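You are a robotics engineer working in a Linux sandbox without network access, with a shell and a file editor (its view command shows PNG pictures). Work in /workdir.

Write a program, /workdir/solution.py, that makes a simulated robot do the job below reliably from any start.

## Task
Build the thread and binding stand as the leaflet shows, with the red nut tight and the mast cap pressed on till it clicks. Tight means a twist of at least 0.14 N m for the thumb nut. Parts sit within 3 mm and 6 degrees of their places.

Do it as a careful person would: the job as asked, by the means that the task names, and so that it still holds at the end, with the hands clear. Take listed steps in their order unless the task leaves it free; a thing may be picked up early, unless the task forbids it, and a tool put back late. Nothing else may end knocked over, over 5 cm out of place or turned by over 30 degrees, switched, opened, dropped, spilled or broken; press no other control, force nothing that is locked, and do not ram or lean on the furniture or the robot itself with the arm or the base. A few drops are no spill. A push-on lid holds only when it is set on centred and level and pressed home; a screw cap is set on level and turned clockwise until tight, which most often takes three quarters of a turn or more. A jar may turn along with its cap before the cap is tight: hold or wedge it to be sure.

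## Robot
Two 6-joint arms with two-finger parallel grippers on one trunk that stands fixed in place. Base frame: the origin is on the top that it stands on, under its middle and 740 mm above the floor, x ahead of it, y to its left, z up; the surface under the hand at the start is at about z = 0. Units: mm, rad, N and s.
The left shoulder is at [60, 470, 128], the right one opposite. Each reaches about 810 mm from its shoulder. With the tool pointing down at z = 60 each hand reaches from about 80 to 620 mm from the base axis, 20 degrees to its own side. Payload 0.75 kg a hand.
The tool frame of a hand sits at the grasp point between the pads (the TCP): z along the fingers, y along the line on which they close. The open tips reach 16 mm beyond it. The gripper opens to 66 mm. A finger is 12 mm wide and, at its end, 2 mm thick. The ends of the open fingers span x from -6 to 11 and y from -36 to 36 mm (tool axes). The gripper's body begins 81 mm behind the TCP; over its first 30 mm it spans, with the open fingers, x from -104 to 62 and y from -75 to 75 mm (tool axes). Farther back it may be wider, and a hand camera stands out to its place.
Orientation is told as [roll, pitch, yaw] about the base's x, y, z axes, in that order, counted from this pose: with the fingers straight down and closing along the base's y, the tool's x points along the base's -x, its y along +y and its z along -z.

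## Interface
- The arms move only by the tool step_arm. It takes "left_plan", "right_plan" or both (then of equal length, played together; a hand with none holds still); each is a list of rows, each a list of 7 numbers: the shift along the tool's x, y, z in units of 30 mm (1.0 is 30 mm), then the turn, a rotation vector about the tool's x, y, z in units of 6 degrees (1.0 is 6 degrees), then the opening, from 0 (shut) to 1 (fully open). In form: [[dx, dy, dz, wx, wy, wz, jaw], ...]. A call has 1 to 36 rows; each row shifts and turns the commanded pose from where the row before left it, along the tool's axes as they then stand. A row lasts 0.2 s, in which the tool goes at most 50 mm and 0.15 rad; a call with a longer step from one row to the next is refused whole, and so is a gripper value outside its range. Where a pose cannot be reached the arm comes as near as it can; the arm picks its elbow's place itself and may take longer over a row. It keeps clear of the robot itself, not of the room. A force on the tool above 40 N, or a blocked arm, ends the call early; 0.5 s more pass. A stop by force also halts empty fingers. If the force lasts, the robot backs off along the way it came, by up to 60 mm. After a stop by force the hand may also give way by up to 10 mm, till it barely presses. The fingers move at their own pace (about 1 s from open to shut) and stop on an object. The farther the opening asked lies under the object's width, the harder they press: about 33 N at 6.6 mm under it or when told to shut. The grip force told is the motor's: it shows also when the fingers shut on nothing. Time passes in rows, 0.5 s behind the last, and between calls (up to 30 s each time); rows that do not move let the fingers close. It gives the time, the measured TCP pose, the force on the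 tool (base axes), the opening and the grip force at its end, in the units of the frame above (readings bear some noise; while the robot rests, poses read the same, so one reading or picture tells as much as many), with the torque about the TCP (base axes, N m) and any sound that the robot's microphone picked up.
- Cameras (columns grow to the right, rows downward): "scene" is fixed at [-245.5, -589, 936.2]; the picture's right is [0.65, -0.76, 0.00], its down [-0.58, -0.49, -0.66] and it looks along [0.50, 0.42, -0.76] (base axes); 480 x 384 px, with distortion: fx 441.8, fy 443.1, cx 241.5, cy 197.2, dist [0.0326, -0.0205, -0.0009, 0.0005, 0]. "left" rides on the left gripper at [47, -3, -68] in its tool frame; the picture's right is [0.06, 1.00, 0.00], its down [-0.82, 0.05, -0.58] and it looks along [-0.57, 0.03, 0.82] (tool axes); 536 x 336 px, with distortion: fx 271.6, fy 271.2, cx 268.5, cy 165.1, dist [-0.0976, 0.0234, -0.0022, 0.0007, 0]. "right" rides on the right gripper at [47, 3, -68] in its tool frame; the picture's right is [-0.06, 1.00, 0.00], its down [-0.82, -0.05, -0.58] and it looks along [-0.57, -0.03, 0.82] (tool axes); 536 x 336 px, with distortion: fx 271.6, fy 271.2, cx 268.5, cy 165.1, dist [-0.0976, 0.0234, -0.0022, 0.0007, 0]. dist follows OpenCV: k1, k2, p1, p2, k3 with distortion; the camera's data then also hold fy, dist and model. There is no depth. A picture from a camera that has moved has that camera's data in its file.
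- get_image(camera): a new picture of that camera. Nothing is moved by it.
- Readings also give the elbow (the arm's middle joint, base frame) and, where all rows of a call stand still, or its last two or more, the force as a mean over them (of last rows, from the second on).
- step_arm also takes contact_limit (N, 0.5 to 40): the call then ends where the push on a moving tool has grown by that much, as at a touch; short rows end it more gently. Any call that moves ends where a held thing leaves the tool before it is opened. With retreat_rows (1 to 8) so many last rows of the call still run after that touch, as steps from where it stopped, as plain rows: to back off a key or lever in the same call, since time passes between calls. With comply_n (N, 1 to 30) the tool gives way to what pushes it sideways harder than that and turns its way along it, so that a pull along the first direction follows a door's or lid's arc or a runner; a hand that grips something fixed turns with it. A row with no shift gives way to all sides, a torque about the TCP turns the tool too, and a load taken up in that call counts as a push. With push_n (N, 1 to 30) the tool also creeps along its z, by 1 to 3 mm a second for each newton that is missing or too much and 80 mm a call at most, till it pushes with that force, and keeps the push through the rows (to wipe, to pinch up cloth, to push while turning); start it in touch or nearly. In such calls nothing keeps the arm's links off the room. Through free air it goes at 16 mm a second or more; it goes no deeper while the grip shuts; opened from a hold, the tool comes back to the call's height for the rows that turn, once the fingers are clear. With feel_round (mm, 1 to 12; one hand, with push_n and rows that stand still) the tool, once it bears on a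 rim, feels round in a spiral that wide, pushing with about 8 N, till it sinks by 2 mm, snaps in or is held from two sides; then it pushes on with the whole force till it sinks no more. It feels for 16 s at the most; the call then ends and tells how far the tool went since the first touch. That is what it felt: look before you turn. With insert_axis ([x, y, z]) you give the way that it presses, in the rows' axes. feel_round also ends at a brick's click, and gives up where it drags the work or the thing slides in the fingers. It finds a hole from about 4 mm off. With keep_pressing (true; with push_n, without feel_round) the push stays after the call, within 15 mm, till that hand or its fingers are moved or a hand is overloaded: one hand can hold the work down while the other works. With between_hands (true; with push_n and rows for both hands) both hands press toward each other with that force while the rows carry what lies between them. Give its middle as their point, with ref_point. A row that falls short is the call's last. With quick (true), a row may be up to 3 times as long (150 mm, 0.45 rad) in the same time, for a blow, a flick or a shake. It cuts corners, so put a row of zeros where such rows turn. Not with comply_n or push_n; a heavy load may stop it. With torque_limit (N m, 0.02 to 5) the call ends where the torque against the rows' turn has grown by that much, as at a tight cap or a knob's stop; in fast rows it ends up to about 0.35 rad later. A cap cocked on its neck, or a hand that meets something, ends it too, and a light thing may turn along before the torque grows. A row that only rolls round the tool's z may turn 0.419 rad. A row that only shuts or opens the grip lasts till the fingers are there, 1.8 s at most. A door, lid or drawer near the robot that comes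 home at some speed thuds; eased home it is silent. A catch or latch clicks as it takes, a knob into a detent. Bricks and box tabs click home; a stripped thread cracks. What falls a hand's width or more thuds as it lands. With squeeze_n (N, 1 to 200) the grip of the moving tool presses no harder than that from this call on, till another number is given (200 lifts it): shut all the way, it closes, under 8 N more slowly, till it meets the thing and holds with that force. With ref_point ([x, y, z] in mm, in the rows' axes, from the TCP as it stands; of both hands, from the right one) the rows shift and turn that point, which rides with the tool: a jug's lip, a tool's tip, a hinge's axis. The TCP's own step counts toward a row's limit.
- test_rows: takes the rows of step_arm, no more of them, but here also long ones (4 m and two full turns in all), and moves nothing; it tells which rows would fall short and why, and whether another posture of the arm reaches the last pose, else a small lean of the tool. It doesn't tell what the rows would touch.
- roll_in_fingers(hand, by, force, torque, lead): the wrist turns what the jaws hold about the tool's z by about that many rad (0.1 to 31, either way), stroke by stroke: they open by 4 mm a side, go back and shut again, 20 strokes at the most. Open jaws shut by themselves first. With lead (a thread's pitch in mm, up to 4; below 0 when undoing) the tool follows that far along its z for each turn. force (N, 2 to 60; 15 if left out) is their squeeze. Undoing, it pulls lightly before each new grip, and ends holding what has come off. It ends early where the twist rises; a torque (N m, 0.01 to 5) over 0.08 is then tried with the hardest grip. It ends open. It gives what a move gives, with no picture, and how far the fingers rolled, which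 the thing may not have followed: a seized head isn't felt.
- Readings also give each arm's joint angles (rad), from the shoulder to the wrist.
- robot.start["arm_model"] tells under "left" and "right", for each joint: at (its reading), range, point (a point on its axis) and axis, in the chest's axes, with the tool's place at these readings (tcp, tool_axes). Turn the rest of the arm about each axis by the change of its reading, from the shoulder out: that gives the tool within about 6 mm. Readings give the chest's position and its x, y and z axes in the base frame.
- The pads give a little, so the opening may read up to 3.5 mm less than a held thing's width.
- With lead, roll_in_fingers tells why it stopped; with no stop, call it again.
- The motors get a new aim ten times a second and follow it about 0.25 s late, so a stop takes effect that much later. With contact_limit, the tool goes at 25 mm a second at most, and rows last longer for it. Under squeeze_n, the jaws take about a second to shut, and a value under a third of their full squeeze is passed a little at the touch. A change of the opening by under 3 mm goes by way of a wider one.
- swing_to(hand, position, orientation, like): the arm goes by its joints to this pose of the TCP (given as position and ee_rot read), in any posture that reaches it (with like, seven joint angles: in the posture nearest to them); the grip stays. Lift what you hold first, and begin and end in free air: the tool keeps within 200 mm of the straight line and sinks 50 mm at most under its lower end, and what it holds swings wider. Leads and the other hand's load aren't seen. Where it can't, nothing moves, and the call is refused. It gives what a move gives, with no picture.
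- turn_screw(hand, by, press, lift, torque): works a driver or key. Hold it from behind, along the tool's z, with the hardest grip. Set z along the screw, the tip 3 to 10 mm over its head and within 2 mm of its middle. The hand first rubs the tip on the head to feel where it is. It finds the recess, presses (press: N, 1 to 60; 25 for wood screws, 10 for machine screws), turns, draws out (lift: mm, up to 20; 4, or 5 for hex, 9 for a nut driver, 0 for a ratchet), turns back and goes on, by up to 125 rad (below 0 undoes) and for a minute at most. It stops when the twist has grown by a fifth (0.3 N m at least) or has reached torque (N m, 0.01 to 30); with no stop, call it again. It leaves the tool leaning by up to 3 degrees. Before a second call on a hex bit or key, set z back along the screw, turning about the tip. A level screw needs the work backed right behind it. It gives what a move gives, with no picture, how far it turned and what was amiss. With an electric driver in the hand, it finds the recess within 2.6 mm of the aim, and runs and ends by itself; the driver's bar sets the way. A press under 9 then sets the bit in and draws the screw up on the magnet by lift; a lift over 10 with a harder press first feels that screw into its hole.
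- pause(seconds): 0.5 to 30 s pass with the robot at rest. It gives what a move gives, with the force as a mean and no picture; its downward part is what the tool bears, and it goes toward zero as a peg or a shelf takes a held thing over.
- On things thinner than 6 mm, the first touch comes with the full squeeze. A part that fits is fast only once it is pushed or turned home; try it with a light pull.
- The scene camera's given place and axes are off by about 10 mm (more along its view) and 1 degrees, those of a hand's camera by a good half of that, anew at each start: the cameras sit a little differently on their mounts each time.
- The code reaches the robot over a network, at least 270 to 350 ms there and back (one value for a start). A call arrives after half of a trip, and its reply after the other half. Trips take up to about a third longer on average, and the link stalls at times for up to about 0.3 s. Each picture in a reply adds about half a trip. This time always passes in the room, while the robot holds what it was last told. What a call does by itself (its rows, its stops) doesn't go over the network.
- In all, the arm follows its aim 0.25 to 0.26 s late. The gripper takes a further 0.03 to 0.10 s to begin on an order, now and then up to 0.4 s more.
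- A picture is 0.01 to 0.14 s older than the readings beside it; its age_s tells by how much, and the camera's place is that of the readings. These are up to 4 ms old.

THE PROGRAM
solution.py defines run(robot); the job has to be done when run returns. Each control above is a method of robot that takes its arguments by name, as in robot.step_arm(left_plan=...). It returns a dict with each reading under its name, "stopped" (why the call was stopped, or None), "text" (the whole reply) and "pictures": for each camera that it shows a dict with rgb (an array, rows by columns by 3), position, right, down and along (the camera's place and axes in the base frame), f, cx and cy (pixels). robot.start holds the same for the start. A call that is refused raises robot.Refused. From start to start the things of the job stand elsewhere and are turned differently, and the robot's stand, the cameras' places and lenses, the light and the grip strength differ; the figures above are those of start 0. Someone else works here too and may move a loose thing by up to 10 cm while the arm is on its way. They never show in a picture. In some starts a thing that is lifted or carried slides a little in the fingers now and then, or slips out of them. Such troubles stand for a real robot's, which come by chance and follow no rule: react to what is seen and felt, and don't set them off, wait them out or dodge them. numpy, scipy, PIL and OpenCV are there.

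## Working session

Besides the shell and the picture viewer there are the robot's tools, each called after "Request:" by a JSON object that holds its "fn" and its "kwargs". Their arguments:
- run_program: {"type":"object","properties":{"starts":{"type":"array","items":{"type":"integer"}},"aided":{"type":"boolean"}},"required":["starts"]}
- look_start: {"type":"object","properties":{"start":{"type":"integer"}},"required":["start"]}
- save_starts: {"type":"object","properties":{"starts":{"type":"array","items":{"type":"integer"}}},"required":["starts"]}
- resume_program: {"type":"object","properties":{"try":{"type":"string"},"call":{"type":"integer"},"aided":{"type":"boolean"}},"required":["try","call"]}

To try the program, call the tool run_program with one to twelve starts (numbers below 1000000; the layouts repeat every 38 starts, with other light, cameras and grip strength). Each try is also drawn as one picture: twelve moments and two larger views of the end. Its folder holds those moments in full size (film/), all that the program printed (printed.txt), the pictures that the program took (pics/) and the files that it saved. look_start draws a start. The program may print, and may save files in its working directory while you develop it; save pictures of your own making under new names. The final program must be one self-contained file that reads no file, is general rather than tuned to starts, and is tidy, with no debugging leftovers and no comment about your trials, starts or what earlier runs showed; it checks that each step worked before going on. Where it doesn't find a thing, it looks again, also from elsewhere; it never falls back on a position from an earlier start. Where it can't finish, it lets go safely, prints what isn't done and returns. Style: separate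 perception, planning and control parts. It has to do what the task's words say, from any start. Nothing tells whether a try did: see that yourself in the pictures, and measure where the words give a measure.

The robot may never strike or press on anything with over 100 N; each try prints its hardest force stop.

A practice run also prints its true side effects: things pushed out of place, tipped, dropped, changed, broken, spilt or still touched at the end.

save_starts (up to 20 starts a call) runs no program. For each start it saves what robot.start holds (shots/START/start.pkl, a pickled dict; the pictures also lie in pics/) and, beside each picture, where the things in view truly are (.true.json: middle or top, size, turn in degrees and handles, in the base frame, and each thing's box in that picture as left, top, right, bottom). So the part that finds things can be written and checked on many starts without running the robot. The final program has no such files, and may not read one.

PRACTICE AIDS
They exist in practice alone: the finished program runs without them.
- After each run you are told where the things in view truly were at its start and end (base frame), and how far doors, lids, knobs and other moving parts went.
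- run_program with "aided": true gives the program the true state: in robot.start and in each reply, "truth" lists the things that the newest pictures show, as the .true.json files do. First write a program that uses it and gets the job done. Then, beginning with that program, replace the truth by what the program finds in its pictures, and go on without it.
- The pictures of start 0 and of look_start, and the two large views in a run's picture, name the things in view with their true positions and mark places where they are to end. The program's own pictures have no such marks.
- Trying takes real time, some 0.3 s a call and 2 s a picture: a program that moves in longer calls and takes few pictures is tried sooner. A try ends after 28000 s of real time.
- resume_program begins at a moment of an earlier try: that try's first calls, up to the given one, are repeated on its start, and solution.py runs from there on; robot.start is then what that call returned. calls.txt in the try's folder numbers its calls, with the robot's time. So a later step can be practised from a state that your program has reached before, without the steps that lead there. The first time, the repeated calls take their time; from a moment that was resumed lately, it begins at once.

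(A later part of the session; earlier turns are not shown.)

```bash
cd /workdir && cat src/35_world.py src/38_scene.py
```

```text
# ======================================================================================
# Perception 2: one Kalman filter for the arms' reading errors and the poses of all things
# ======================================================================================

SHOULDERS = {"left": np.array([60.0, 470.0, 128.0]), "right": np.array([60.0, -470.0, 128.0])}
OTHER = {"left": "right", "right": "left"}


def tool_reading(reply, side):
    return pose(reply[side + "_position"], Rotation.from_euler("xyz", reply[side + "_ee_rot"]).as_matrix() @ TOOL_DOWN)


def twist_at(point):
    """Carries a twist from the base's origin to a point."""
    return np.block([[np.eye(3), -skew(point)], [np.zeros((3, 3)), np.eye(3)]])


class Filter:
    def __init__(self):
        self.mean, self.spread = np.zeros(0), np.zeros((0, 0))

    def add(self, deviations):
        part = slice(len(self.mean), len(self.mean) + len(deviations))
        self.mean = np.pad(self.mean, (0, len(deviations)))
        self.spread = np.pad(self.spread, (0, len(deviations)))
        self.forget(part, deviations)
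        return part

    def forget(self, part, deviations):
        self.spread[part, :] = self.spread[:, part] = 0
        self.loosen(part, deviations)

    def loosen(self, part, deviations):
        self.spread[part, part] += np.diag(np.square(deviations))

    def fade(self, part, kept, deviations):
        """Lets states drift back toward zero with the given standing deviations."""
        self.mean[part] *= kept
        self.spread[part, :] *= kept[:, None]
        self.spread[:, part] *= kept
        self.loosen(part, deviations * np.sqrt(1 - kept ** 2))

    def measure(self, rates, weight, pull):
        """Takes in a measurement in information form; rates tell how the states change it."""
        cross = self.spread @ rates.T
        gain = cross @ np.linalg.inv(np.eye(len(weight)) + weight @ rates @ cross)
        self.mean = self.mean + gain @ pull
        self.spread = self.spread - gain @ weight @ cross.T
        self.spread = (self.spread + self.spread.T) / 2


class Body:
    """Something with a pose that hangs, with six error states, on a parent (None: the table)."""

    def __init__(self, states, parent, local, deviations):
        self.states, self.part = states, states.add(deviations)
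        self.parent, self.anchor = parent, local

    def hang(self, parent, local, deviations):
        self.parent, self.anchor = parent, local
        self.states.mean[self.part] = 0
        self.states.forget(self.part, deviations)

    def pass_to(self, parent, deviations):
        """Changes the parent where the body stands, and keeps what is known about it."""
        where, rates = self.pose, self.rates()
        self.parent, self.anchor = parent, (where if parent is None else inverse(parent.pose) @ where)
        self.states.mean[self.part] = 0
        change = np.eye(len(self.states.mean))
        change[self.part] = np.linalg.solve(self.rates()[:, self.part], rates - (parent.rates() if parent else 0))
        self.states.spread = change @ self.states.spread @ change.T
        self.states.loosen(self.part, deviations)

    def shake(self, frame, deviations):
        """Allows that the body has moved by so much along and about the axes of a frame."""
        twists = twist_at(-frame[:3, 3]) @ np.kron(np.eye(2), frame[:3, :3]) * deviations
        errors = np.linalg.solve(self.rates()[:, self.part], twists)
        self.states.spread[self.part, self.part] += errors @ errors.T

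    def move_to(self, frame):
        """Puts the body at a pose and leaves the doubt about it as it is."""
        self.anchor = inverse(self.parent.pose) @ frame if self.parent else frame
        self.states.mean[self.part] = 0

    @property
    def local(self):
        error = self.states.mean[self.part]
        return self.anchor @ pose(error[:3], turn(error[3:]))

    @property
    def pose(self):
        return self.parent.pose @ self.local if self.parent else self.local

    @property
    def position(self):
        return self.pose[:3, 3]

    def rates(self):
        """Twist of the body per unit of each state."""
        rates = self.parent.rates() if self.parent else np.zeros((6, len(self.states.mean)))
        where = self.pose
        axes = where[:3, :3] @ turn(-self.states.mean[self.part][3:])
        rates[:, self.part] = twist_at(-where[:3, 3]) @ np.kron(np.eye(2), axes)
        return rates


class ArmModel:
    """Where an arm truly is: its readings plus joint offsets, flex under weight, play and a shifted foot."""

    OFFSETS = np.array([0.012, 0.008, 0.007, 0.04, 0.03, 0.045])
    FLEX = np.array([1e-4, 0.0015, 0.002, 0.005, 0.004, 0.004])
    PLAY = np.array([0.0012, 0.0012, 0.0018, 0.004, 0.004, 0.004])

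    def __init__(self, states, side, reply):
        self.states, self.side = states, side
        self.offsets, self.flex, self.play = (states.add(d) for d in (self.OFFSETS, self.FLEX, self.PLAY))
        self.foot = states.add([6, 4, 3])
        states.mean[self.flex][4] = -0.005
        self.reading = solve_joints(SHOULDERS[side], tool_reading(reply, side))
        self.load = self.torques(self.reading)
        self.cache = (None, None)
        self.mount = inverse(tool_reading(reply, side)) @ Picture(side, reply["pictures"][side]).told
        self.camera = Body(states, self, self.mount, [4, 4.5, 7.5, 0.008, 0.008, 0.007])
        self.opening, self.angles = reply[side + "_opening"], reply[side + "_joint angles"]

    def torques(self, joints, push=0.0):
        return joint_loads(link_frames(SHOULDERS[self.side], joints), push)

    def read(self, tool):
        joints = solve_joints(SHOULDERS[self.side], tool)
        if np.isfinite(joints).all():
            moved = np.abs(joints - self.reading)
            self.states.fade(self.play, np.exp(-moved / 0.3 - moved.max() / 1.5), self.PLAY)
            self.reading, self.load = joints, self.torques(joints)

    def errors(self, load):
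        mean = self.states.mean
        return mean[self.offsets] + mean[self.play] + mean[self.flex] * load

    @property
    def joints(self):
        return self.reading + self.errors(self.load)

    @property
    def shoulder(self):
        return SHOULDERS[self.side] + self.states.mean[self.foot]

    @property
    def frames(self):
        shoulder, joints = self.shoulder, self.joints
        key = (*shoulder, *joints)
        if key != self.cache[0]:
            self.cache = (key, link_frames(shoulder, joints))
        return self.cache[1]

    @property
    def pose(self):
        return self.frames[6]

    def rates(self):
        rates, twists = np.zeros((6, len(self.states.mean))), joint_twists(self.frames)
        rates[:, self.offsets] = rates[:, self.play] = twists
        rates[:, self.flex] = twists * self.load
        rates[:3, self.foot] = np.eye(3)
        return rates

    def balls(self, postures=None):
        frames = self.frames if postures is None else link_frames(self.shoulder, np.nan_to_num(postures))
        centres, radii = arm_balls(frames, np.vstack([HAND_BALLS, finger_balls(self.opening)]))
        return Balls(centres.reshape(-1, 3), np.tile(radii, len(centres)))


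# ======================================================================================
# Perception 3: finding things by colour and following them by their edges
# ======================================================================================

# log(red / green), log(blue / green), leeway of both, and the range of log brightness (table: 0)
COLOURS = {
    "base": (-0.12, 0.10, 0.07, -1.0, -0.25), "disc": (-0.19, 0.12, 0.08, -0.6, 0.3),
    "blue cone": (-0.36, 0.55, 0.22, -1.7, -0.3), "yellow cone": (0.06, -1.05, 0.3, -1.3, 0.0),
    "foam": (0.42, -0.82, 0.2, -1.0, 0.0), "felt": (-0.62, -0.42, 0.22, -1.6, -0.5),
    "guide": (-0.6, 0.01, 0.24, -1.6, -0.4), "nut": (1.05, 0.04, 0.42, -1.6, -0.4),
    "collar": (0.22, -0.8, 0.34, -1.7, 0.0), "roll": (0.01, 0.06, 0.12, -2.6, -1.1),
    "plate": (-0.02, 0.03, 0.08, -1.8, -0.75), "holder": (-0.04, 0.05, 0.08, -1.6, -0.5),
    "cap": (-0.02, 0.05, 0.1, -2.3, -0.8)}
STEEL = (-0.01, 0.03, 0.07, -1.3, 0.4)
COUNTS = {"pin": 2, "plate": 2, "foam": 2, "holder": 2, "disc": 2}
POLES = ("pin", "mast")
TURN_MATTERS = ("base", "rack", "guide", "mast", "leaflet")
TABLE = ((-90, 820), (-860, 660))
NEAREST_WALLS = (680.0, -580.0)         # x of the wall ahead and y of the wall on the right, till they are seen
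HELD_CREEP = np.array([0.15, 0.05, 0.15, 0.003, 0.005, 0.002])     # along and about the tool's axes
HELD_SLIDE = np.array([3.0, 0.2, 3.0, 0.02, 0.06, 0.01])


def colour_mask(picture, kind):
    red, blue, leeway, darkest, brightest = COLOURS.get(kind, STEEL)
    shades = picture.shades
    return ((np.hypot(shades[..., 0] - red, shades[..., 1] - blue) < leeway)
            & (shades[..., 2] > darkest) & (shades[..., 2] < brightest))


def stands_out(picture, kind, frame, free):
    """Whether a thing's silhouette has its colour, and most of what lies round it has another."""
    body = picture.silhouette(SHAPES[kind].hulls, frame)
    inner, ring = (grown(1 - body, 1) == 0) & free, (grown(body, 5) > grown(body, 2)) & free
    if not inner.any() or not ring.any():
        return False
    unlike = norm((picture.shades[ring] - np.median(picture.shades[inner], axis=0)) * (3, 3, 1))
    return colour_mask(picture, kind)[inner].mean() > 0.55 and np.mean(unlike > (0.6 if kind == "cap" else 0.25)) > 0.55


def votes(pictures, merit_of, points, frames):
    """For each pose, the merit that the pictures hold at the points, per point."""
    spots = (np.einsum("kij,nj->kni", frames[:, :3, :3], points) + frames[:, None, :3, 3]).astype(np.float32)
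    total = np.zeros(len(frames))
    for picture in pictures:
        local = to_local(picture.pose.astype(np.float32), spots)
        pixels = np.rint(picture.pixels(local)).astype(int)
        inside = ((pixels >= 0) & (pixels < picture.size)).all(axis=-1) & (local[..., 2] < 750)
        pixels[~inside] = 0
        total += (merit_of[picture][pixels[..., 1], pixels[..., 0]] * inside).mean(axis=1)
    return total


def resting(kind, across):
    """Deviations of a thing that lies on something level."""
    return [across, across, 0.02, 1e-4, 1e-4, across / 200 if kind in TURN_MATTERS else 1e-5]


class Thing(Body):
    """A part. `place` is "table", "rack", "hand", "seat" (on the stand, not yet home) or "stand";
    `evidence` counts good sightings."""

    def __init__(self, states, kind, parent, local, deviations, place="table"):
        super().__init__(states, parent, local, deviations)
        self.kind, self.shape, self.place, self.evidence = kind, SHAPES[kind], place, 0.0


class World:
    def __init__(self, start):
        self.states = Filter()
        self.arms = {side: ArmModel(self.states, side, start) for side in SHOULDERS}
        self.things = []
        self.trial = Body(self.states, None, np.eye(4), np.zeros(6))
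        self.last_seen, self.walls, self.bumps = {}, list(NEAREST_WALLS), {side: [] for side in SHOULDERS}
        self.fixtures = [(SHAPES["arm foot"], pose((*shoulder[:2], 0))) for shoulder in SHOULDERS.values()]
        self.fixtures.append((SHAPES["post"], pose()))

    def add(self, kind, parent, local, deviations, place="table"):
        self.things.append(Thing(self.states, kind, parent, local, deviations, place))
        return self.things[-1]

    def all(self, kind, *places):
        """The things of a kind, the best attested first."""
        found = [thing for thing in self.things if thing.kind == kind and (not places or thing.place in places)]
        return sorted(found, key=lambda thing: -thing.evidence)

    def one(self, kind):
        return next(iter(self.all(kind)), None)

    def solid_things(self):
        return [thing for thing in self.things if thing.evidence > 0.7 or thing.place != "table" or thing.kind not in COLOURS]

    def forget(self, thing):
        self.last_seen[thing.kind] = thing.position
        self.things = [other for other in self.things if other is not thing]

    def detail_base(self, base):
        """From now on the sockets and the stud are measured each by itself."""
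        base.shape, base.place = SHAPES["deck"], "stand"
        for kind, y in FITTINGS:
            self.add(kind, base, pose((0, y, BASE_TOP)), [0.25, 0.25, 0.1, 0.002, 0.002, 0.002], "stand")

    def grasp(self, thing, arm, grip):
        """Hangs a thing on the hand whose fingers have just shut on it and drawn it to their middle."""
        tips = to_world(thing.pose @ grip, PAD)
        thing.pass_to(arm, [0.3, 0.3, 0.2, 0.006, 0.006, 0.006])
        thing.place = "hand"
        thing.shake(arm.pose @ pose(PAD), [0, 5, 0, 0.01, 0, 0])
        rates = arm.pose[:3, 1] @ self.relative_spread(thing, arm, tips)[0][:3]
        weight = np.array([[1 / 0.4 ** 2]])
        self.states.measure(rates[None], weight, -weight[0] * to_local(arm.pose, tips)[1])

    def disturb(self, base, pole):
        """Allows that the base has crept, and that a pole has rocked in its socket."""
        self.states.loosen(base.part, resting("base", 0.05) * np.array([1, 1, 0, 0, 0, 1]))
        if pole:
            pole.shake(pole.pose @ pose((0, 0, 10)), [0, 0, 0, 0.002, 0.002, 0])

    def relative_spread(self, body, other, point):
        rates = twist_at(point) @ (body.rates() - other.rates())
        return rates, rates @ self.states.spread @ rates.T

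    def prepare(self, picture, body, shape):
        """A fit for a body, with the rates of its measurement and the doubt that no picture removes."""
        camera = self.arms[picture.camera].camera
        picture.pose, frame = camera.pose, body.pose
        rates, spread = self.relative_spread(body, camera, frame[:3, 3])
        sight = to_world(frame, shape.centre) - picture.eye
        floor = np.diag([(0.03 + 0.0005 * norm(sight)) ** 2] * 3 + [0.003 ** 2] * 3)
        floor[:3, :3] += 0.005 ** 2 * np.outer(sight, sight) + (shape is SHAPES["deck"]) * 0.6 ** 2 * np.eye(3)
        carry = twist_at(frame[:3, 3] - to_world(frame, shape.centre))
        floor = carry @ floor @ carry.T
        blockers = [(thing.shape, thing.pose) for thing in self.things if thing is not body]
        return Fit(picture, shape, frame, spread + floor, blockers), rates, floor

    def accept(self, fit, rates, floor):
        damping = np.linalg.inv(np.eye(6) + fit.weight @ floor)
        self.states.measure(rates, damping @ fit.weight, damping @ fit.pull)
        fit.picture.pose = self.arms[fit.picture.camera].camera.pose

    def calibrate_fingers(self, pictures):
        """Places a camera relative to its fingers, the one thing that is dark in all its pictures of an opening."""
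        picture = copy(pictures[0])
        picture.image = np.clip(np.max([each.image for each in pictures], axis=0), 80, 150)
        self.aim(picture)
        arm, picture.blocked[:] = self.arms[picture.camera], 0
        rates, spread = self.relative_spread(arm, arm.camera, arm.pose[:3, 3])
        floor = np.diag(np.square([0.2, 0.2, 0.3, 0.003, 0.003, 0.003]))
        fit = Fit(picture, jaws_shape(picture.opening), arm.pose, spread + floor)
        fit.seek()
        good = fit.refine((14, 9, 6, 4, 3, 2, 1.5)) and fit.support > 0.6 and fit.surprise < 40
        picture.fits.append((fit, good, "fingers"))
        if good:
            self.accept(fit, rates, floor)
        return good

    def aim(self, picture):
        """Sets the camera's arm to its posture in the picture and marks what the robot itself hides."""
        arm = self.arms[picture.camera]
        arm.read(picture.told @ inverse(arm.mount))
        picture.pose, picture.blocked[:] = arm.camera.pose, 0
        picture.block_fingers(arm.pose, 4)

    def track(self, picture, thing, least=0.55):
        """Measures a known thing. True if it is there, False if it should show but does not fit, else None."""
        if thing.kind == "leaflet" or norm(thing.position - picture.eye) > (750 if thing.kind == "base" else 600):
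            return None
        if thing.place == "hand":
            return self.track_held(picture, thing)
        fit, rates, floor = self.prepare(picture, thing, thing.shape)
        if len(fit.local) < 16 or (fit.share < 0.3 and thing.place == "table" and thing.kind in COLOURS.keys() - {"base"}):
            return None
        fit.seek()
        good = fit.refine() and fit.support > least and fit.surprise < 25
        if good and thing.place == "table" and thing.kind in COLOURS and thing.evidence < 4:
            good = stands_out(picture, thing.kind, fit.frame, picture.blocked == 0)
        picture.fits.append((fit, good, thing.kind))
        if good:
            self.accept(fit, rates, floor)
            thing.evidence += fit.support * fit.share
        return good

    def regain(self, picture, thing):
        """Tries again on a thing that did not fit, allowing that it was nudged and that the arm is further off."""
        spread, root = self.states.spread.copy(), thing.parent or thing
        self.states.loosen(root.part, resting(root.kind, 5))
        self.states.loosen(self.arms[picture.camera].play, 1.5 * ArmModel.PLAY)
        if thing.kind in POLES:
            thing.shake(thing.pose, [0, 0, 0, 0.015, 0.015, 0])
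        good = self.track(picture, thing, 0.68)
        if not good:
            self.states.spread = spread
        return bool(good)

    def track_held(self, picture, thing):
        """Measures a thing in the fingers, where it may have slid or swung about the fingertips."""
        tips = thing.parent.pose @ pose(PAD - (0, 0, 2))
        known, spread = thing.pose, self.states.spread.copy()
        trials = []
        swings = (None, 0, *(side * 0.15 * step for step in range(1, 6) for side in (-1, 1)))
        end_on = thing.kind == "pin" and thing.parent.side == picture.camera
        for swing in swings[:1] if end_on else swings:
            self.states.spread = spread.copy()
            thing.move_to(tips @ pose(rotation=about(1, swing or 0)) @ inverse(tips) @ known)
            thing.shake(tips, HELD_CREEP if swing is None else HELD_SLIDE)
            fit, rates, floor = self.prepare(picture, thing, thing.shape)
            if len(fit.local) >= 16:
                fit.seek()
                if fit.refine():
                    merit = fit.match - 0.004 * fit.surprise - (0 if swing is None else 0.04 + 0.1 * abs(swing))
                    trials.append((merit, fit, rates, floor, self.states.spread))
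            if swing == 0 and (not trials or max(trial[1].support for trial in trials) > 0.7):
                break
        self.states.spread = spread
        thing.move_to(known)
        if not trials:
            return None
        _, fit, rates, floor, spread = max(trials, key=lambda trial: trial[0])
        picture.fits.append((fit, fit.support > 0.55, thing.kind))
        if fit.support > 0.55:
            self.states.spread = spread
            thing.move_to(fit.start)
            self.accept(fit, rates, floor)
        return fit.support > 0.55

    def absorb(self, picture, subjects=()):
        """Updates everything that a picture shows, the plainest things first; returns those that were measured."""
        def plainness(thing):
            share = picture.shows(to_world(thing.pose, np.vstack(thing.shape.hulls))).mean()
            return (thing.place != "hand", thing.kind not in POLES,
                    share ** 1.5 * min(thing.shape.radius / norm(thing.position - picture.eye), 0.1))

        self.aim(picture)
        verdicts = {}
        for thing in sorted(self.things, key=plainness, reverse=True):
            verdicts[thing] = self.track(picture, thing)
            if verdicts[thing] is False and thing in subjects and thing.place != "hand":
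                verdicts[thing] = self.regain(picture, thing)
        free = (picture.blocked | picture.arm_silhouette()) == 0
        for shape, frame in self.fixtures:
            free &= grown(picture.silhouette(shape.hulls, frame), 3) == 0
        for thing, verdict in verdicts.items():
            if verdict is False and thing.place == "table" and self.is_gone(picture, thing):
                self.forget(thing)
            elif verdict is not False or thing.place != "table" or thing.kind not in COLOURS:
                free &= grown(picture.silhouette(thing.shape.hulls, thing.pose), 2) == 0
        found = [thing for kind in COLOURS if len(self.all(kind, "stand", "hand")) < COUNTS.get(kind, 1)
                 for thing in self.discover(picture, kind, free)]
        picture.free = free
        return [thing for thing, verdict in verdicts.items() if verdict] + found

    def is_gone(self, picture, thing):
        """Whether the picture shows bare table where the thing should be."""
        area = (picture.silhouette(thing.shape.hulls, thing.pose) > 0) & (picture.blocked == 0)
        if thing.kind not in COLOURS or area.sum() < 40:
            return False
        shades = picture.shades[area]
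        return np.mean((shades[:, 2] > -0.35) & (norm(shades[:, :2]) < 0.06)) > 0.75

    def discover(self, picture, kind, free):
        """New things of a kind among the free pixels, which shrink by what is found."""
        colour, found, shape = colour_mask(picture, kind), [], SHAPES[kind]
        blobs = cv2.morphologyEx((colour & free).astype(np.uint8), cv2.MORPH_OPEN, np.ones((3, 3), np.uint8))
        count, labels, stats, centres = cv2.connectedComponentsWithStats(blobs)
        for blob in np.argsort(-stats[1:, 4])[:8] + 1:
            spot = picture.at_height(centres[blob], shape.centre[2])[0]
            if (stats[blob, 4] < 14 or not all(low < v < high for v, (low, high) in zip(spot, TABLE))
                    or norm(spot - picture.eye) > 620):
                continue
            yaw = 0.0
            if kind == "guide":
                cloud = picture.at_height(np.argwhere(labels == blob)[:, ::-1], shape.centre[2])
                along = np.linalg.eigh(np.cov(np.nan_to_num(cloud[:, :2] - spot[:2]).T))[1][:, 1]
                yaw = wrap(math.atan2(along[1], along[0]) - np.pi / 2, np.pi)
            frame = pose((*spot[:2], 0), about(2, yaw))
            if not 0.2 < stats[blob, 4] / (picture.silhouette(shape.hulls, frame).sum() + 1) < 2.5:
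                continue
            frame = self.cover(picture, shape, frame, np.where(colour & free, 1.0, -1.0 * free))
            thing = self.confirm(picture, kind, frame, free)
            if thing:
                free &= grown(picture.silhouette(shape.hulls, thing.pose), 2) == 0
                found.append(thing)
        return found

    @staticmethod
    def cover(picture, shape, frame, merit):
        """Shifts a shape over the table till its silhouette covers the most merit."""
        for reach in (0.6, 0.15, 0.05):
            mask = picture.silhouette(shape.hulls, frame)
            left, top, width, height = cv2.boundingRect(mask)
            if not width:
                break
            pad = int(reach * max(width, height)) + 2
            area = np.pad(merit.astype(np.float32), pad)[top:top + height + 2 * pad, left:left + width + 2 * pad]
            scores = cv2.matchTemplate(area, mask[top:top + height, left:left + width].astype(np.float32), cv2.TM_CCORR)
            steps = np.arange(-pad, pad + 1)
            shift = np.array(cv2.minMaxLoc(scores - 0.02 * np.hypot(steps, steps[:, None]))[3]) - pad
            middle = np.array([left + width / 2, top + height / 2])
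            ends = picture.at_height([middle, middle + shift], shape.centre[2])
            frame = shifted(frame, np.nan_to_num(ends[1] - ends[0]))
        return frame

    def confirm(self, picture, kind, frame, free):
        """Adds a thing near this pose if its edges and colour bear it out."""
        shape = SHAPES[kind]
        rivals = [thing for thing in self.things if thing.place == "table" and thing.kind in COLOURS
                  and norm(thing.position - frame[:3, 3]) < thing.shape.high[0] + shape.high[0] - 4]
        self.trial.hang(None, frame, resting(kind, 10))
        fit, rates, floor = self.prepare(picture, self.trial, shape)
        fit.blockers = [(solid, where) for solid, where in fit.blockers
                        if all(norm(where[:3, 3] - rival.position) > 0.01 for rival in rivals)]
        fit.trace()
        if not fit.refine((10, 7, 5, 3, 2, 1.5) if kind == "base" else (4, 3, 2, 1.5)):
            return None
        good = (fit.support > 0.7 and fit.share > (0.3 if kind == "base" else 0.6) and fit.surprise < 25
                and stands_out(picture, kind, fit.frame, free)
                and all(rival.kind == kind or rival.evidence < 1.5 for rival in rivals))
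        picture.fits.append((fit, good, "new " + kind))
        if not good:
            return None
        self.things = [thing for thing in self.things if thing not in rivals]
        thing = self.add(kind, None, frame, resting(kind, 10))
        self.accept(fit, self.relative_spread(thing, self.arms[picture.camera].camera, frame[:3, 3])[0], floor)
        thing.evidence = fit.support * fit.share
        return thing

    def find_walls(self, pictures):
        """A wall shows by the dark line along its foot."""
        merit_of = {}
        for picture in pictures:
            ridge = cv2.morphologyEx(np.maximum(picture.shades[..., 2], -0.6), cv2.MORPH_BLACKHAT, np.ones((21, 21), np.uint8))
            merit_of[picture] = np.clip(ridge * 10 - 0.5, -0.5, 1) * picture.free
        for axis, span in enumerate(((-600, 600), (0, 700))):
            outward = np.sign(NEAREST_WALLS[axis])
            places = NEAREST_WALLS[axis] + outward * np.arange(-30, 300, 4)
            line = np.outer(np.linspace(*span, 40), np.eye(3)[1 - axis])
            score = votes(pictures, merit_of, line, pose(np.outer(places, np.eye(3)[axis])))
            if score.max() > 0.6:
                self.walls[axis] = places[score.argmax()] + outward * 6

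    def find_leaflet(self, pictures):
        """The leaflet is the board that is covered in fine print."""
        merit_of = {}
        for picture in pictures:
            paper = cv2.morphologyEx(picture.shades[..., 2], cv2.MORPH_CLOSE, np.ones((9, 9)))
            marks = np.uint8((paper > -0.2) & (paper - picture.shades[..., 2] > 0.08) & picture.free)
            printed = cv2.morphologyEx(cv2.morphologyEx(marks, cv2.MORPH_CLOSE, np.ones((21, 21))), cv2.MORPH_OPEN, np.ones((11, 11)))
            merit_of[picture] = (1.6 * printed - 0.6) * picture.free
        points = np.array([(0, y, z) for y in np.linspace(-195, 195, 9) for z in np.linspace(20, 280, 5)])
        margin = np.array([(-10, y, -15) for y in np.linspace(-195, 195, 9)]
                          + [(0, y, z) for y in (-225, 225) for z in np.linspace(20, 280, 4)])
        best = np.array([(TABLE[0][1] + 300) / 2, 0.0, 0.0])
        for reach, step in (((250, 600, 0.0), (20, 20, 1)), ((20, 20, 0.12), (5, 5, 0.04))):
            grid = best + np.stack(np.meshgrid(*(np.arange(-r, r + s / 2, s) for r, s in zip(reach, step))), -1).reshape(-1, 3)
            frames = pose(grid * (1, 1, 0), about(2, grid[:, 2]) @ about(1, LEAFLET_LEAN))
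            score = votes(pictures, merit_of, points, frames) - votes(pictures, merit_of, margin, frames) / 2
            best = grid[score.argmax()]
        if score.max() > 0.3:
            self.add("leaflet", None, frames[score.argmax()], np.zeros(6))
        return score.max()

    def find_rack(self, pictures):
        """The rack shows by the three grey poles that stand in it."""
        merit_of = {}
        for picture in pictures:
            shades = picture.shades
            ridge = cv2.morphologyEx(np.maximum(shades[..., 2], -0.8), cv2.MORPH_BLACKHAT, np.ones((21, 21), np.uint8))
            grey = (norm(shades[..., :2]) < 0.06) & (shades[..., 2] > -0.8)
            merit_of[picture] = (np.clip(ridge * 10 - 0.7, -0.7, 1) * grey - 0.7 * ~grey) * (picture.blocked == 0)
        mast = np.array([(0, 0, z) for z in np.linspace(50, 220, 8)])
        pins = np.array([(0, y, z) for y in RACK_PIN_YS for z in np.linspace(45, 100, 4)])
        grid = np.stack(np.meshgrid(np.arange(150, TABLE[0][1] - 100, 5), np.arange(-400, 560, 5), [0]), -1).reshape(-1, 3)
        spots = grid[np.argsort(-votes(pictures, merit_of, mast, pose(grid)))[:25]]
        nearby = np.array([(x, y, 0) for x in (-1.25, 1.25) for y in (-1.25, 1.25)])
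        frames = pose((spots[:, None] + nearby).reshape(-1, 1, 3), about(2, np.arange(0, 2 * np.pi, 0.03))).reshape(-1, 4, 4)
        score = votes(pictures, merit_of, np.vstack([mast[::2], pins]), frames)
        if score.max() > 0.8:
            rack = self.add("rack", None, frames[score.argmax()], [2, 2, 0.02, 1e-4, 1e-4, 0.03])
            for kind, y in (("mast", 0), ("pin", RACK_PIN_YS[0]), ("pin", RACK_PIN_YS[1])):
                slack = [0.2, 0.2, 0.05, 0.008, 0.008, 0.02 if kind == "mast" else 1e-5]
                self.add(kind, rack, pose((0, y, RACK_FLOOR)), slack, "rack")
        return score.max()
```

```bash
cd /workdir && sed -n 172,237p src/20_shapes.py; cat src/50_space.py src/55_grips.py src/58_views.py
```

```text
def guide_shape():
    shape = Shape().box(0, 12, 9.8, 9.8).frame(12, 4.4, 4.4)
    shape.boxes.append([-4.7, -62.1, 0, 4.7, 62.1, 12])
    for side in (-1, 1):
        shape.lathe((0, 8.5), (12, 8.5), y=side * 62.1, sharp=[0]).rim(12, 4.2, y=side * 62.1)
        for x in (-4.7, 4.7):
            for z in (0, 12):
                shape.line((x, side * 9.8, z), (x, side * 55, z), faint=True)
    return shape


def cone_shape():
    shape = Shape().lathe((10, 34), (102, 24.6), (108, 16), sharp=[0], plain=[2])
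    return shape.lathe((108, 12), (120, 12), sharp=[0, 1]).rim(120, 9)


def post_shape():
    """The robot's own pole, which leans backward."""
    shape = Shape().lathe((0, 52), (70, 52), (130, 30))
    for x, z0, z1 in ((-10, 70, 150), (-45, 150, 250), (-80, 250, 350), (-115, 350, 600)):
        shape.lathe((z0, 35), (z1, 35), x=x)
    return shape


SHAPES = {kind: shape.done() for kind, shape in {
    "deck": deck_shape(),
    "socket": Shape().lathe((0, 11.8), (17.5, 11.8), plain=[0], sharp=[1]).rim(17.5, 4.1),
    "mast socket": Shape().box(0, 28, 10.9, 10.9).frame(28, 6.4, 6.4),
    "stud": stud_shape(),
    "rack": Shape().box(0, 31.4, 28.2, 45.9, y=-69.8).box(RACK_FLOOR, 38.4, 14.7, 14.7),
    "leaflet": Shape().box(0, 297, 1.5, 210, x=1.5),
    "arm foot": Shape().lathe((0, 108), (75, 98)).lathe((75, 62), (130, 62)).box(0, 60, 60, 45, x=-140),
    "post": post_shape(),
    "pin": Shape().lathe((0, 3.2), (0.8, 4), (PIN_LENGTH - 0.8, 4), (PIN_LENGTH, 3.2)),
    "plate": Shape().puck(2.9, 46, 0.3).lathe((2.9, 10.9), (15, 10.9), sharp=[0, 1]).rim(15, 4.25),
    "foam": Shape().puck(9, 28.9, 0.6).rim(9, 11.7),
    "holder": Shape().lathe((0, 15.3), (35, 13.1), (41, 11), sharp=[0, 2]).rim(41, 4.3),
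    "blue cone": cone_shape(),
    "yellow cone": cone_shape(),
    "felt": Shape().puck(8, 20, 0.9).rim(8, 5.3),
    "disc": Shape().puck(3.9, 65, 0.3).lathe((3.9, 17.9), (15, 17.9), plain=[0], sharp=[1]).rim(15, 5.2),
    "roll": Shape().puck(22, 48, 1.3).rim(22, 22.6).rim(22, 19.5),
    "collar": Shape().puck(12, 12, 0.9).rim(12, 5.3),
    "nut": Shape().lathe((0, 10), (3.8, 10), plain=[1]).lathe((3.8, 15.7), (14.8, 15.7), (16, 14.5)).rim(16, 3.9),
    "mast": Shape().box(0, MAST_SHOULDER, 6, 6).box(MAST_SHOULDER, MAST_LENGTH, 4, 4, foot=False),
    "guide": guide_shape(),
    "cap": Shape().lathe((0, 8.8), (11.6, 8.8), (14.7, 7.4), sharp=[0]),
}.items()}
SHAPES["base"] = reduce(lambda shape, fitting: shape.join(SHAPES[fitting[0]], 0, fitting[1], BASE_TOP),
                        FITTINGS, deck_shape()).done()

# A finger, from the middle of the closed jaws (tool axes): the edges that the hand's camera
# sees, and the corners of its blade and root.
FINGER_EDGES = np.array([[(8.5, 1.15, 15.15), (16.1, 18.35, -23.3)], [(9.0, 0, 14.4), (-1.1, -0.1, 14.3)],
                         [(-0.7, -0.25, 16.0), (-18.3, 4.7, -32.5)]])
FINGER_HULLS = ([(9, 0, 15.5), (8.5, 1.3, 15.5), (-1, -0.2, 15.5), (20.5, 28, -45), (20, 5, -45),
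                 (-30, 7.5, -62), (-30, 36, -62)],
                [(x, y, z) for x, z in ((19, -40), (26, -47), (26, -60), (-25, -62)) for y in (6.5, 42)])
FULL_OPENING = 66.0
PAD = np.array([4.0, 0.0, 15.5])        # middle of the fingertips' ends, in the tool frame


def finger_places(points, opening):
    """The points of both fingers at an opening."""


# ======================================================================================
# Planning 1: free room and routes
# ======================================================================================

ROUTE_MARGIN, ARMS_APART = 20.0, 20.0


def backed(tool, distance):
    """The pose drawn back along the fingers."""
    return shifted(tool, -distance * tool[..., :3, 2])


def load_balls(shape, local):
    """Small balls over the surface of a held thing, in tool axes."""
    points = np.vstack([hull + share * (hull[::-1] - hull) * (0, 0, 1) for hull in shape.hulls
                        for share in np.linspace(0, 0.5, 1 + int(np.ptp(hull[:, 2]) / 30))])
    points = points[np.unique(np.floor(points / 12), axis=0, return_index=True)[1]]
    return np.c_[to_world(local, points), np.ones(len(points))]


class Space:
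    """The room that one arm has. `load` is a held (shape, pose in the tool frame); `ignored` things may
    be touched; without `company` the other arm is taken to make way."""

    def __init__(self, world, side, opening, load=None, ignored=(), company=True):
        self.shoulder, self.walls, self.bumps = world.arms[side].shoulder, world.walls, world.bumps[side]
        self.tool_balls = np.vstack([HAND_BALLS, finger_balls(opening)] + ([load_balls(*load)] if load else []))
        self.solids = [(thing.shape, thing.pose) for thing in world.solid_things()
                       if thing not in ignored and thing.parent is not world.arms[side]]
        self.solids += [(shape, frame) for shape, frame in world.fixtures]
        self.own_foot = world.fixtures[list(SHOULDERS).index(side)][1]
        self.other = world.arms[OTHER[side]].balls() if company else None

    def clearance(self, joints, floor=0.0, horizon=45.0):
        """The least gap in each posture, up to the horizon; the table counts as lying at z = floor."""
        centres, radii = arm_balls(link_frames(self.shoulder, joints), self.tool_balls)
        gaps = np.minimum.reduce([centres[..., 2] - floor, self.walls[0] - centres[..., 0], centres[..., 1] - self.walls[1]]) - radii
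        radii = np.broadcast_to(radii, gaps.shape)
        for shape, frame in self.solids:
            local = to_local(frame, centres)
            near = (np.abs(local - shape.centre) - (shape.high - shape.centre)).max(axis=-1) < radii + horizon
            if frame is self.own_foot:
                near[:, :len(ARM_BALLS)] = False
            if near.any():
                gaps[near] = np.minimum(gaps[near], shape.distance(local[near]) - radii[near])
        if self.other:
            apart = cdist(centres.reshape(-1, 3), self.other.centres) - self.other.radii
            gaps = np.minimum(gaps, apart.min(axis=1).reshape(gaps.shape) - radii - ARMS_APART)
        bumps = [self.sweep(bump, joints.reshape(-1, 6)) / 2 - 10 for bump in self.bumps]
        return np.min([np.minimum(gaps.min(axis=1), horizon), *bumps], axis=0)

    def postures(self, tools):
        """Joint angles for tool poses, and whether each is within the joints' ranges."""
        joints = solve_joints(self.shoulder, tools)
        return np.nan_to_num(joints), joint_room(joints) > 0

    @staticmethod
    def sweep(start, end):
        """How far the hand's corners travel between two postures, roughly."""
        return norm((end - start) * (450, 450, 400, 200, 220, 100))

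    def is_clear(self, start, end, terminals):
        """Whether a joint move keeps the margin, which tapers off toward the route's tight terminals."""
        joints = np.linspace(start, end, 2 + int(self.sweep(start, end) / 14))
        wanted = np.min([np.minimum(ROUTE_MARGIN, gap - 2 + 0.15 * np.maximum(self.sweep(posture, joints) - 50, 0))
                         for posture, gap in terminals], axis=0)
        return all((self.clearance(joints[part]) >= wanted[part]).all() for part in (slice(2, None, 4), slice(None)))

    def route(self, start, goal):
        """Postures to pass on a short free way, or None: a roadmap that is checked as it is searched."""
        nodes, known = np.array([start, goal]), {}
        terminals = list(zip(nodes, self.clearance(nodes)))
        exits = [shifted(backed(tool, back), rise * UP) for tool in forward(self.shoulder, nodes)
                 for back, rise in ((0, 30), (0, 70), (35, 0), (75, 0), (30, 40))]
        joints, valid = self.postures(np.array(exits))
        tucked = [(end[0], lift, bend, 0, 1.7, end[5]) for end in nodes for lift, bend in ((-0.15, 1.45), (0.15, 0.95))]
        nodes, random = np.vstack([nodes, joints[valid], tucked]), np.random.default_rng(0)
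        for count in (0, 80, 300):
            shares = np.clip(random.uniform(-0.3, 1.3, (count, 1)), 0, 1)
            tools = forward(self.shoulder, start + shares * (goal - start))
            inward = (self.shoulder - tools[:, :3, 3]) * (1, 1, 0)
            scale = random.uniform(0.15, 1, (count, 1))
            shifts = random.uniform(0, 240, (count, 1)) * UP + random.uniform(0, 0.5, (count, 1)) * inward
            joints, valid = self.postures(shifted(tools, scale * (shifts + random.normal(0, (110, 110, 40), (count, 3)))))
            joints = joints[valid]
            nodes = np.vstack([nodes, joints[self.clearance(joints) > ROUTE_MARGIN + 4]]) if valid.any() else nodes
            lengths = self.sweep(nodes[:, None], nodes) + 30
            for edge, clear in known.items():
                lengths[edge] = lengths[edge[::-1]] = lengths[edge] * clear
            for _ in range(100 + count):
                before = dijkstra(lengths, indices=1, return_predecessors=True)[1]
                if before[0] < 0:
                    break
                chain = [0]
                while chain[-1] != 1:
                    chain.append(before[chain[-1]])
                for edge in zip(chain, chain[1:]):
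                    if edge not in known:
                        known[edge] = self.is_clear(*nodes[list(edge)], terminals)
                    if not known[edge]:
                        lengths[edge] = lengths[edge[::-1]] = 0
                        break
                else:
                    return nodes[chain[1:]]
        return None


# ======================================================================================
# Planning 2: the leaflet's steps, and how and with which hand to take each part
# ======================================================================================

# A part goes on the upright axis at y along the base. Heights are those of its underside: it can
# catch at the gates and ends at its seat. The slack is how far off the axis it still slips in.
Step = namedtuple("Step", "kind y gates seat slack")
PIN_YS, PIN_TOP = (OUTER_PIN_Y, INNER_PIN_Y), BASE_TOP + PIN_LENGTH
MAST_TOP = BASE_TOP + MAST_LENGTH
STEPS = (*(Step("pin", y, (PIN_SOCKET_TOP,), BASE_TOP, 1.0) for y in PIN_YS),
         *(Step("plate", y, (PIN_TOP,), PIN_SOCKET_TOP, 1.0) for y in PIN_YS),
         *(Step("foam", y, (PIN_TOP, 47.8), 35.8, 1.2) for y in PIN_YS),
         *(Step("holder", y, (PIN_TOP,), 47.8, 1.0) for y in PIN_YS),
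         Step("blue cone", OUTER_PIN_Y, (PIN_TOP, 89), 44.8, 1.2), Step("yellow cone", INNER_PIN_Y, (PIN_TOP, 89), 44.8, 1.2),
         Step("felt", STUD_Y, (STUD_TOP, SHAFT_TOP), BOSS_TOP, 1.2), Step("disc", STUD_Y, (STUD_TOP, SHAFT_TOP), 31.4, 1.2),
         Step("roll", STUD_Y, (STUD_TOP, 46.3), 35.3, 1.6), Step("disc", STUD_Y, (STUD_TOP, SHAFT_TOP), 56.9, 1.2),
         Step("collar", STUD_Y, (STUD_TOP, SHAFT_TOP), 72, 1.2), Step("nut", STUD_Y, (STUD_TOP,), 92.3, 1.0),
         Step("mast", MAST_Y, (MAST_SOCKET_TOP,), BASE_TOP, 1.0),
         Step("guide", MAST_Y, (MAST_TOP,), BASE_TOP + MAST_SHOULDER, 1.0), Step("cap", MAST_Y, (MAST_TOP,), 253, 1.0))

# width between the fingers, heights of the fingertips on the part, usable leans (degrees)
Grip = namedtuple("Grip", "width heights leans")
LEANS = (0, 10, 20, 30, 40, -15, -30)
GRIPS = {
    "pin": Grip(8, (40, 50, 60), (0, 15, 30, 40, 50, -15, -25)),
    "plate": Grip(21.8, (5.5,), LEANS), "foam": Grip(57.8, (2,), LEANS), "holder": Grip(28, (16,), LEANS),
    "blue cone": Grip(52, (85,), (*LEANS, 50)), "yellow cone": Grip(52, (85,), (*LEANS, 50)),
    "felt": Grip(40, (2,), LEANS), "disc": Grip(35.8, (6.5,), LEANS), "roll": Grip(28.5, (12.5,), (0, 10, 20, -15)),
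    "collar": Grip(24, (4,), LEANS), "nut": Grip(31.6, (5,), LEANS),
    "mast": Grip(12, (170, 190, 210), (0, 10, 20, 30, 40, 50, -15)),
    "guide": Grip(19.6, (3,), (*LEANS, 50)), "cap": Grip(17.6, (4,), (*LEANS, 50))}
SYMMETRY = {"mast": 4, "guide": 2}          # all other parts are round
HOVER, OVERHEAD = 55.0, 22.0
ROLL_WALL, ROLL_CANT = 33.75, math.radians(8)
Carry = namedtuple("Carry", "merit side thing grip")


def spins(kind):
    """The turns about its own axis that leave a part looking the same."""
    count = SYMMETRY.get(kind, 24)
    return pose(rotation=about(2, np.arange(count) * 2 * np.pi / count))


def jaw_opening(kind):
    return min(GRIPS[kind].width + 16, FULL_OPENING)


def leaving_opening(kind):
    return min(GRIPS[kind].width + (5 if kind == "roll" else 10), FULL_OPENING)


def grip_poses(kind):
    """(cost, pose of the tool in the part's frame) for the ways to hold a part, apart from their spins.
    The roll is pinched by its wall, with the hand canted away from the stud that will pass through it."""
    for rank, height in enumerate(GRIPS[kind].heights):
        for lean in np.radians(GRIPS[kind].leans):
            for side in (-1, 1) if kind == "roll" else (0,):
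                rotation = about(0, -side * ROLL_CANT) @ tool_rotation(np.pi / 2 * (kind == "guide"), lean)
                tips = np.array([0, side * ROLL_WALL, height + 5 * abs(math.sin(lean))])
                grip = pose(tips - rotation @ (PAD * (kind != "nut", 1, 1)), rotation)
                if (SHAPES[kind].distance(to_world(grip, HAND_BALLS[:, :3])) > HAND_BALLS[:, 3] + 5).all():
                    yield 1.5 * abs(lean) + (lean < 0) + 0.3 * rank, grip


def station_merit(space, tools, rise, reserve=1.0):
    """How well each tool pose can be reached along the fingers and from above; -inf if it cannot.
    Plans keep a reserve of room, which may be used up when they are carried out."""
    stages = np.stack([tools, backed(tools, HOVER / 2), backed(tools, HOVER),
                       shifted(tools, rise / 2 * UP), shifted(tools, rise * UP)])
    joints = solve_joints(space.shoulder, stages)
    room, merit = joint_room(joints).min(axis=0), np.full(len(tools), -np.inf)
    valid = room > 0.01 + 0.04 * reserve
    if valid.any():
        gaps = space.clearance(joints[:, valid].reshape(-1, 6), floor=-30).reshape(len(stages), -1).min(axis=0)
        twist = np.abs(joints[0, valid, 5]) + 2 * np.abs(joints[0, valid, 3])
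        merit[valid] = np.where(gaps > 2.5 * reserve, -8 / np.maximum(gaps, 1) - 0.15 / room[valid] - 0.15 * twist, -np.inf)
    return merit


def lift_of(thing):
    """How far a part must rise to come free."""
    return {"rack": 50.0, "seat": 0.0}.get(thing.place, 25.0)


def working_room(world, side, thing, slim=False):
    """The room round a hand that works on a thing, with the fingers opened for taking or (slim) for leaving."""
    opening = leaving_opening(thing.kind) - 5 if slim else jaw_opening(thing.kind)
    return Space(world, side, opening, ignored=[thing], company=False)


def best_setting(space, kind, grip, target, drop, reserve=1.0):
    """(merit, tool pose) for setting a part that is held by this grip on the target from `drop` above it."""
    tools = target @ spins(kind) @ grip
    merit = station_merit(space, shifted(tools, 3 * UP), drop, reserve)
    return merit.max(), tools[merit.argmax()]


def plan_carry(world, thing, start, target, drop):
    """The best way for one hand to take a part at the start pose and set it on the target, or None.
    The nut goes onto its stud in an upright hand, which can then turn it."""
    options, upright = [], thing.kind == "nut" and target[2, 3] > BASE_TOP
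    for side in SHOULDERS:
        taking_room, leaving_room = working_room(world, side, thing), working_room(world, side, thing, slim=True)
        for cost, grip in grip_poses(thing.kind):
            setting = best_setting(leaving_room, thing.kind, grip, target, drop)[0]
            if np.isfinite(setting) and not (upright and grip[2, 2] > -0.999):
                grips = spins(thing.kind) @ grip
                taking = station_merit(taking_room, start @ grips, lift_of(thing))
                options.append(Carry(taking.max() + setting - cost, side, thing, grips[taking.argmax()]))
    return max((option for option in options if np.isfinite(option.merit)), key=lambda option: option.merit, default=None)


def free_spots(world, thing):
    """Poses on the table with room for a part and the fingers round it, the roomy ones near the middle first."""
    spots = np.stack(np.meshgrid(np.arange(110, 560, 20.0), np.arange(-400, 401, 20.0), [5.0]), axis=-1).reshape(-1, 3)
    solids = [(other.shape, other.pose) for other in world.solid_things() if other is not thing] + world.fixtures
    room = np.min([shape.distance(to_local(frame, spots)) for shape, frame in solids], axis=0) - thing.shape.high[:2].max()
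    room[np.min([norm(spots - frame[:3, 3]) - shape.high[0] for shape, frame in world.fixtures], axis=0) < 125] = 0
    merit = np.minimum(room, 45) - 0.1 * np.abs(spots[:, 1]) - 0.03 * spots[:, 0]
    chosen = []
    for spot in spots[room > 12][np.argsort(-merit[room > 12])] * (1, 1, 0):
        if all(norm(spot - other) > 55 for other in chosen):
            chosen.append(spot)
    return [pose(spot, about(2, yaw)) for spot in chosen[:14] for yaw in (np.arange(4) * np.pi / 4 if thing.kind == "guide" else [0])]


def plan_relay(world, thing, target, drop):
    """(carry, pose on the table) that brings a part to where it can be taken for the target, or None."""
    options = []
    for spot in free_spots(world, thing):
        onward = plan_carry(world, thing, spot, target, drop)
        first = onward and plan_carry(world, thing, thing.pose, spot, OVERHEAD)
        if first:
            options.append((first.merit + onward.merit, first, spot))
        if len(options) == 4:
            break
    return max(options, key=lambda option: option[0])[1:] if options else None


class HoleBelief:
    """Where a fit truly lies, relative to where the pictures put it; every miss rules some of it out."""

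    PITCH, SCATTER = 0.25, 0.6

    def __init__(self, slack):
        self.slack = slack
        self.grid = np.stack(np.meshgrid(*[np.arange(-20, 21) * self.PITCH] * 2), axis=-1)
        self.chance = np.exp(-0.5 * (norm(self.grid) / 0.6) ** 2) + 0.03 * np.exp(-0.5 * (norm(self.grid) / 1.6) ** 2)

    def missed_at(self, offset):
        self.chance *= 1 - 0.85 / (1 + np.exp((norm(self.grid - offset) - 0.9 * self.slack) / 0.15))

    def best(self):
        caught = cv2.GaussianBlur(self.chance, (0, 0), math.hypot(self.SCATTER, self.slack / 2) / self.PITCH)
        return self.grid.reshape(-1, 2)[caught.argmax()]


# ======================================================================================
# Planning 3: where to look from
# ======================================================================================

CAMERA_LEAN, OFF_AXIS = math.radians(35), math.radians(12)
SIDE_VIEW = {"dips": (18, 28, 40, 52), "distances": (150, 185, 230, 290, 370)}
TOP_VIEW = {"dips": (50, 65, 80), "distances": (220, 280, 340, 420)}


def vantages(world, side, points, subjects, dips, distances, avoid=(), keep_off=()):
    """Tool poses, best first, from which a hand's camera sees the points past everything but the subjects.
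    Sight lines along the directions in `avoid` add little and rank low; `keep_off` are poses
    that the other hand must stay free to take."""
    heading, dip, distance = (grid.ravel() for grid in np.meshgrid(np.radians(np.arange(0, 360, 15)), np.radians(dips), distances))
    sights = np.c_[np.cos(dip) * np.cos(heading), np.cos(dip) * np.sin(heading), -np.sin(dip)]
    eyes = points.mean(axis=0) - sights * distance[:, None]
    rotations = tool_rotation(heading, np.pi / 2 - dip + OFF_AXIS - CAMERA_LEAN)
    tools = pose(eyes - rotations @ world.arms[side].mount[:3, 3], rotations)
    space = Space(world, side, FULL_OPENING)
    other = world.arms[OTHER[side]]
    standing = space.other
    space.other = other.balls([other.joints, *(solve_joints(other.shoulder, tool) for tool in keep_off)])
    joints = solve_joints(space.shoulder, tools)
    valid = np.flatnonzero(joint_room(joints) > 0.08)
    valid = valid[space.clearance(joints[valid]) > ROUTE_MARGIN + 4] if len(valid) else valid
    merit = -distance / 120 - dip - 0.15 * (np.abs(joints[:, 5]) + 2 * np.abs(joints[:, 3]))
    for direction in avoid:
        merit -= 2 * (sights @ direction / np.cos(dip)) ** 2
    blockers = [(thing.shape, thing.pose) for thing in world.solid_things() if thing not in subjects]
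    blockers += [*world.fixtures, (standing, np.eye(4))]
    clutter = [(shape, frame) for shape, frame in blockers[:-1] if subjects and shape.high[2] > 60]
    valid, ranked = valid[np.argsort(-merit[valid])], []
    for i in valid[:60]:
        hidden = np.any([shape.hides(to_local(frame, points), to_local(frame, eyes[i]), margin=-0.5)
                         for shape, frame in blockers], axis=0)
        backed_by = np.any([0 * hidden] + [shape.hides(to_local(frame, points), to_local(frame, eyes[i]), -8, (-3.0, 0.0))
                                           for shape, frame in clutter], axis=0)
        ranked.append((merit[i] - 5 * hidden.mean() - 1.2 * backed_by.mean(), tools[i]))
        if merit[i] <= max(option[0] for option in ranked):
            break
    return [tool for _, tool in sorted(ranked, key=lambda option: -option[0])]
```

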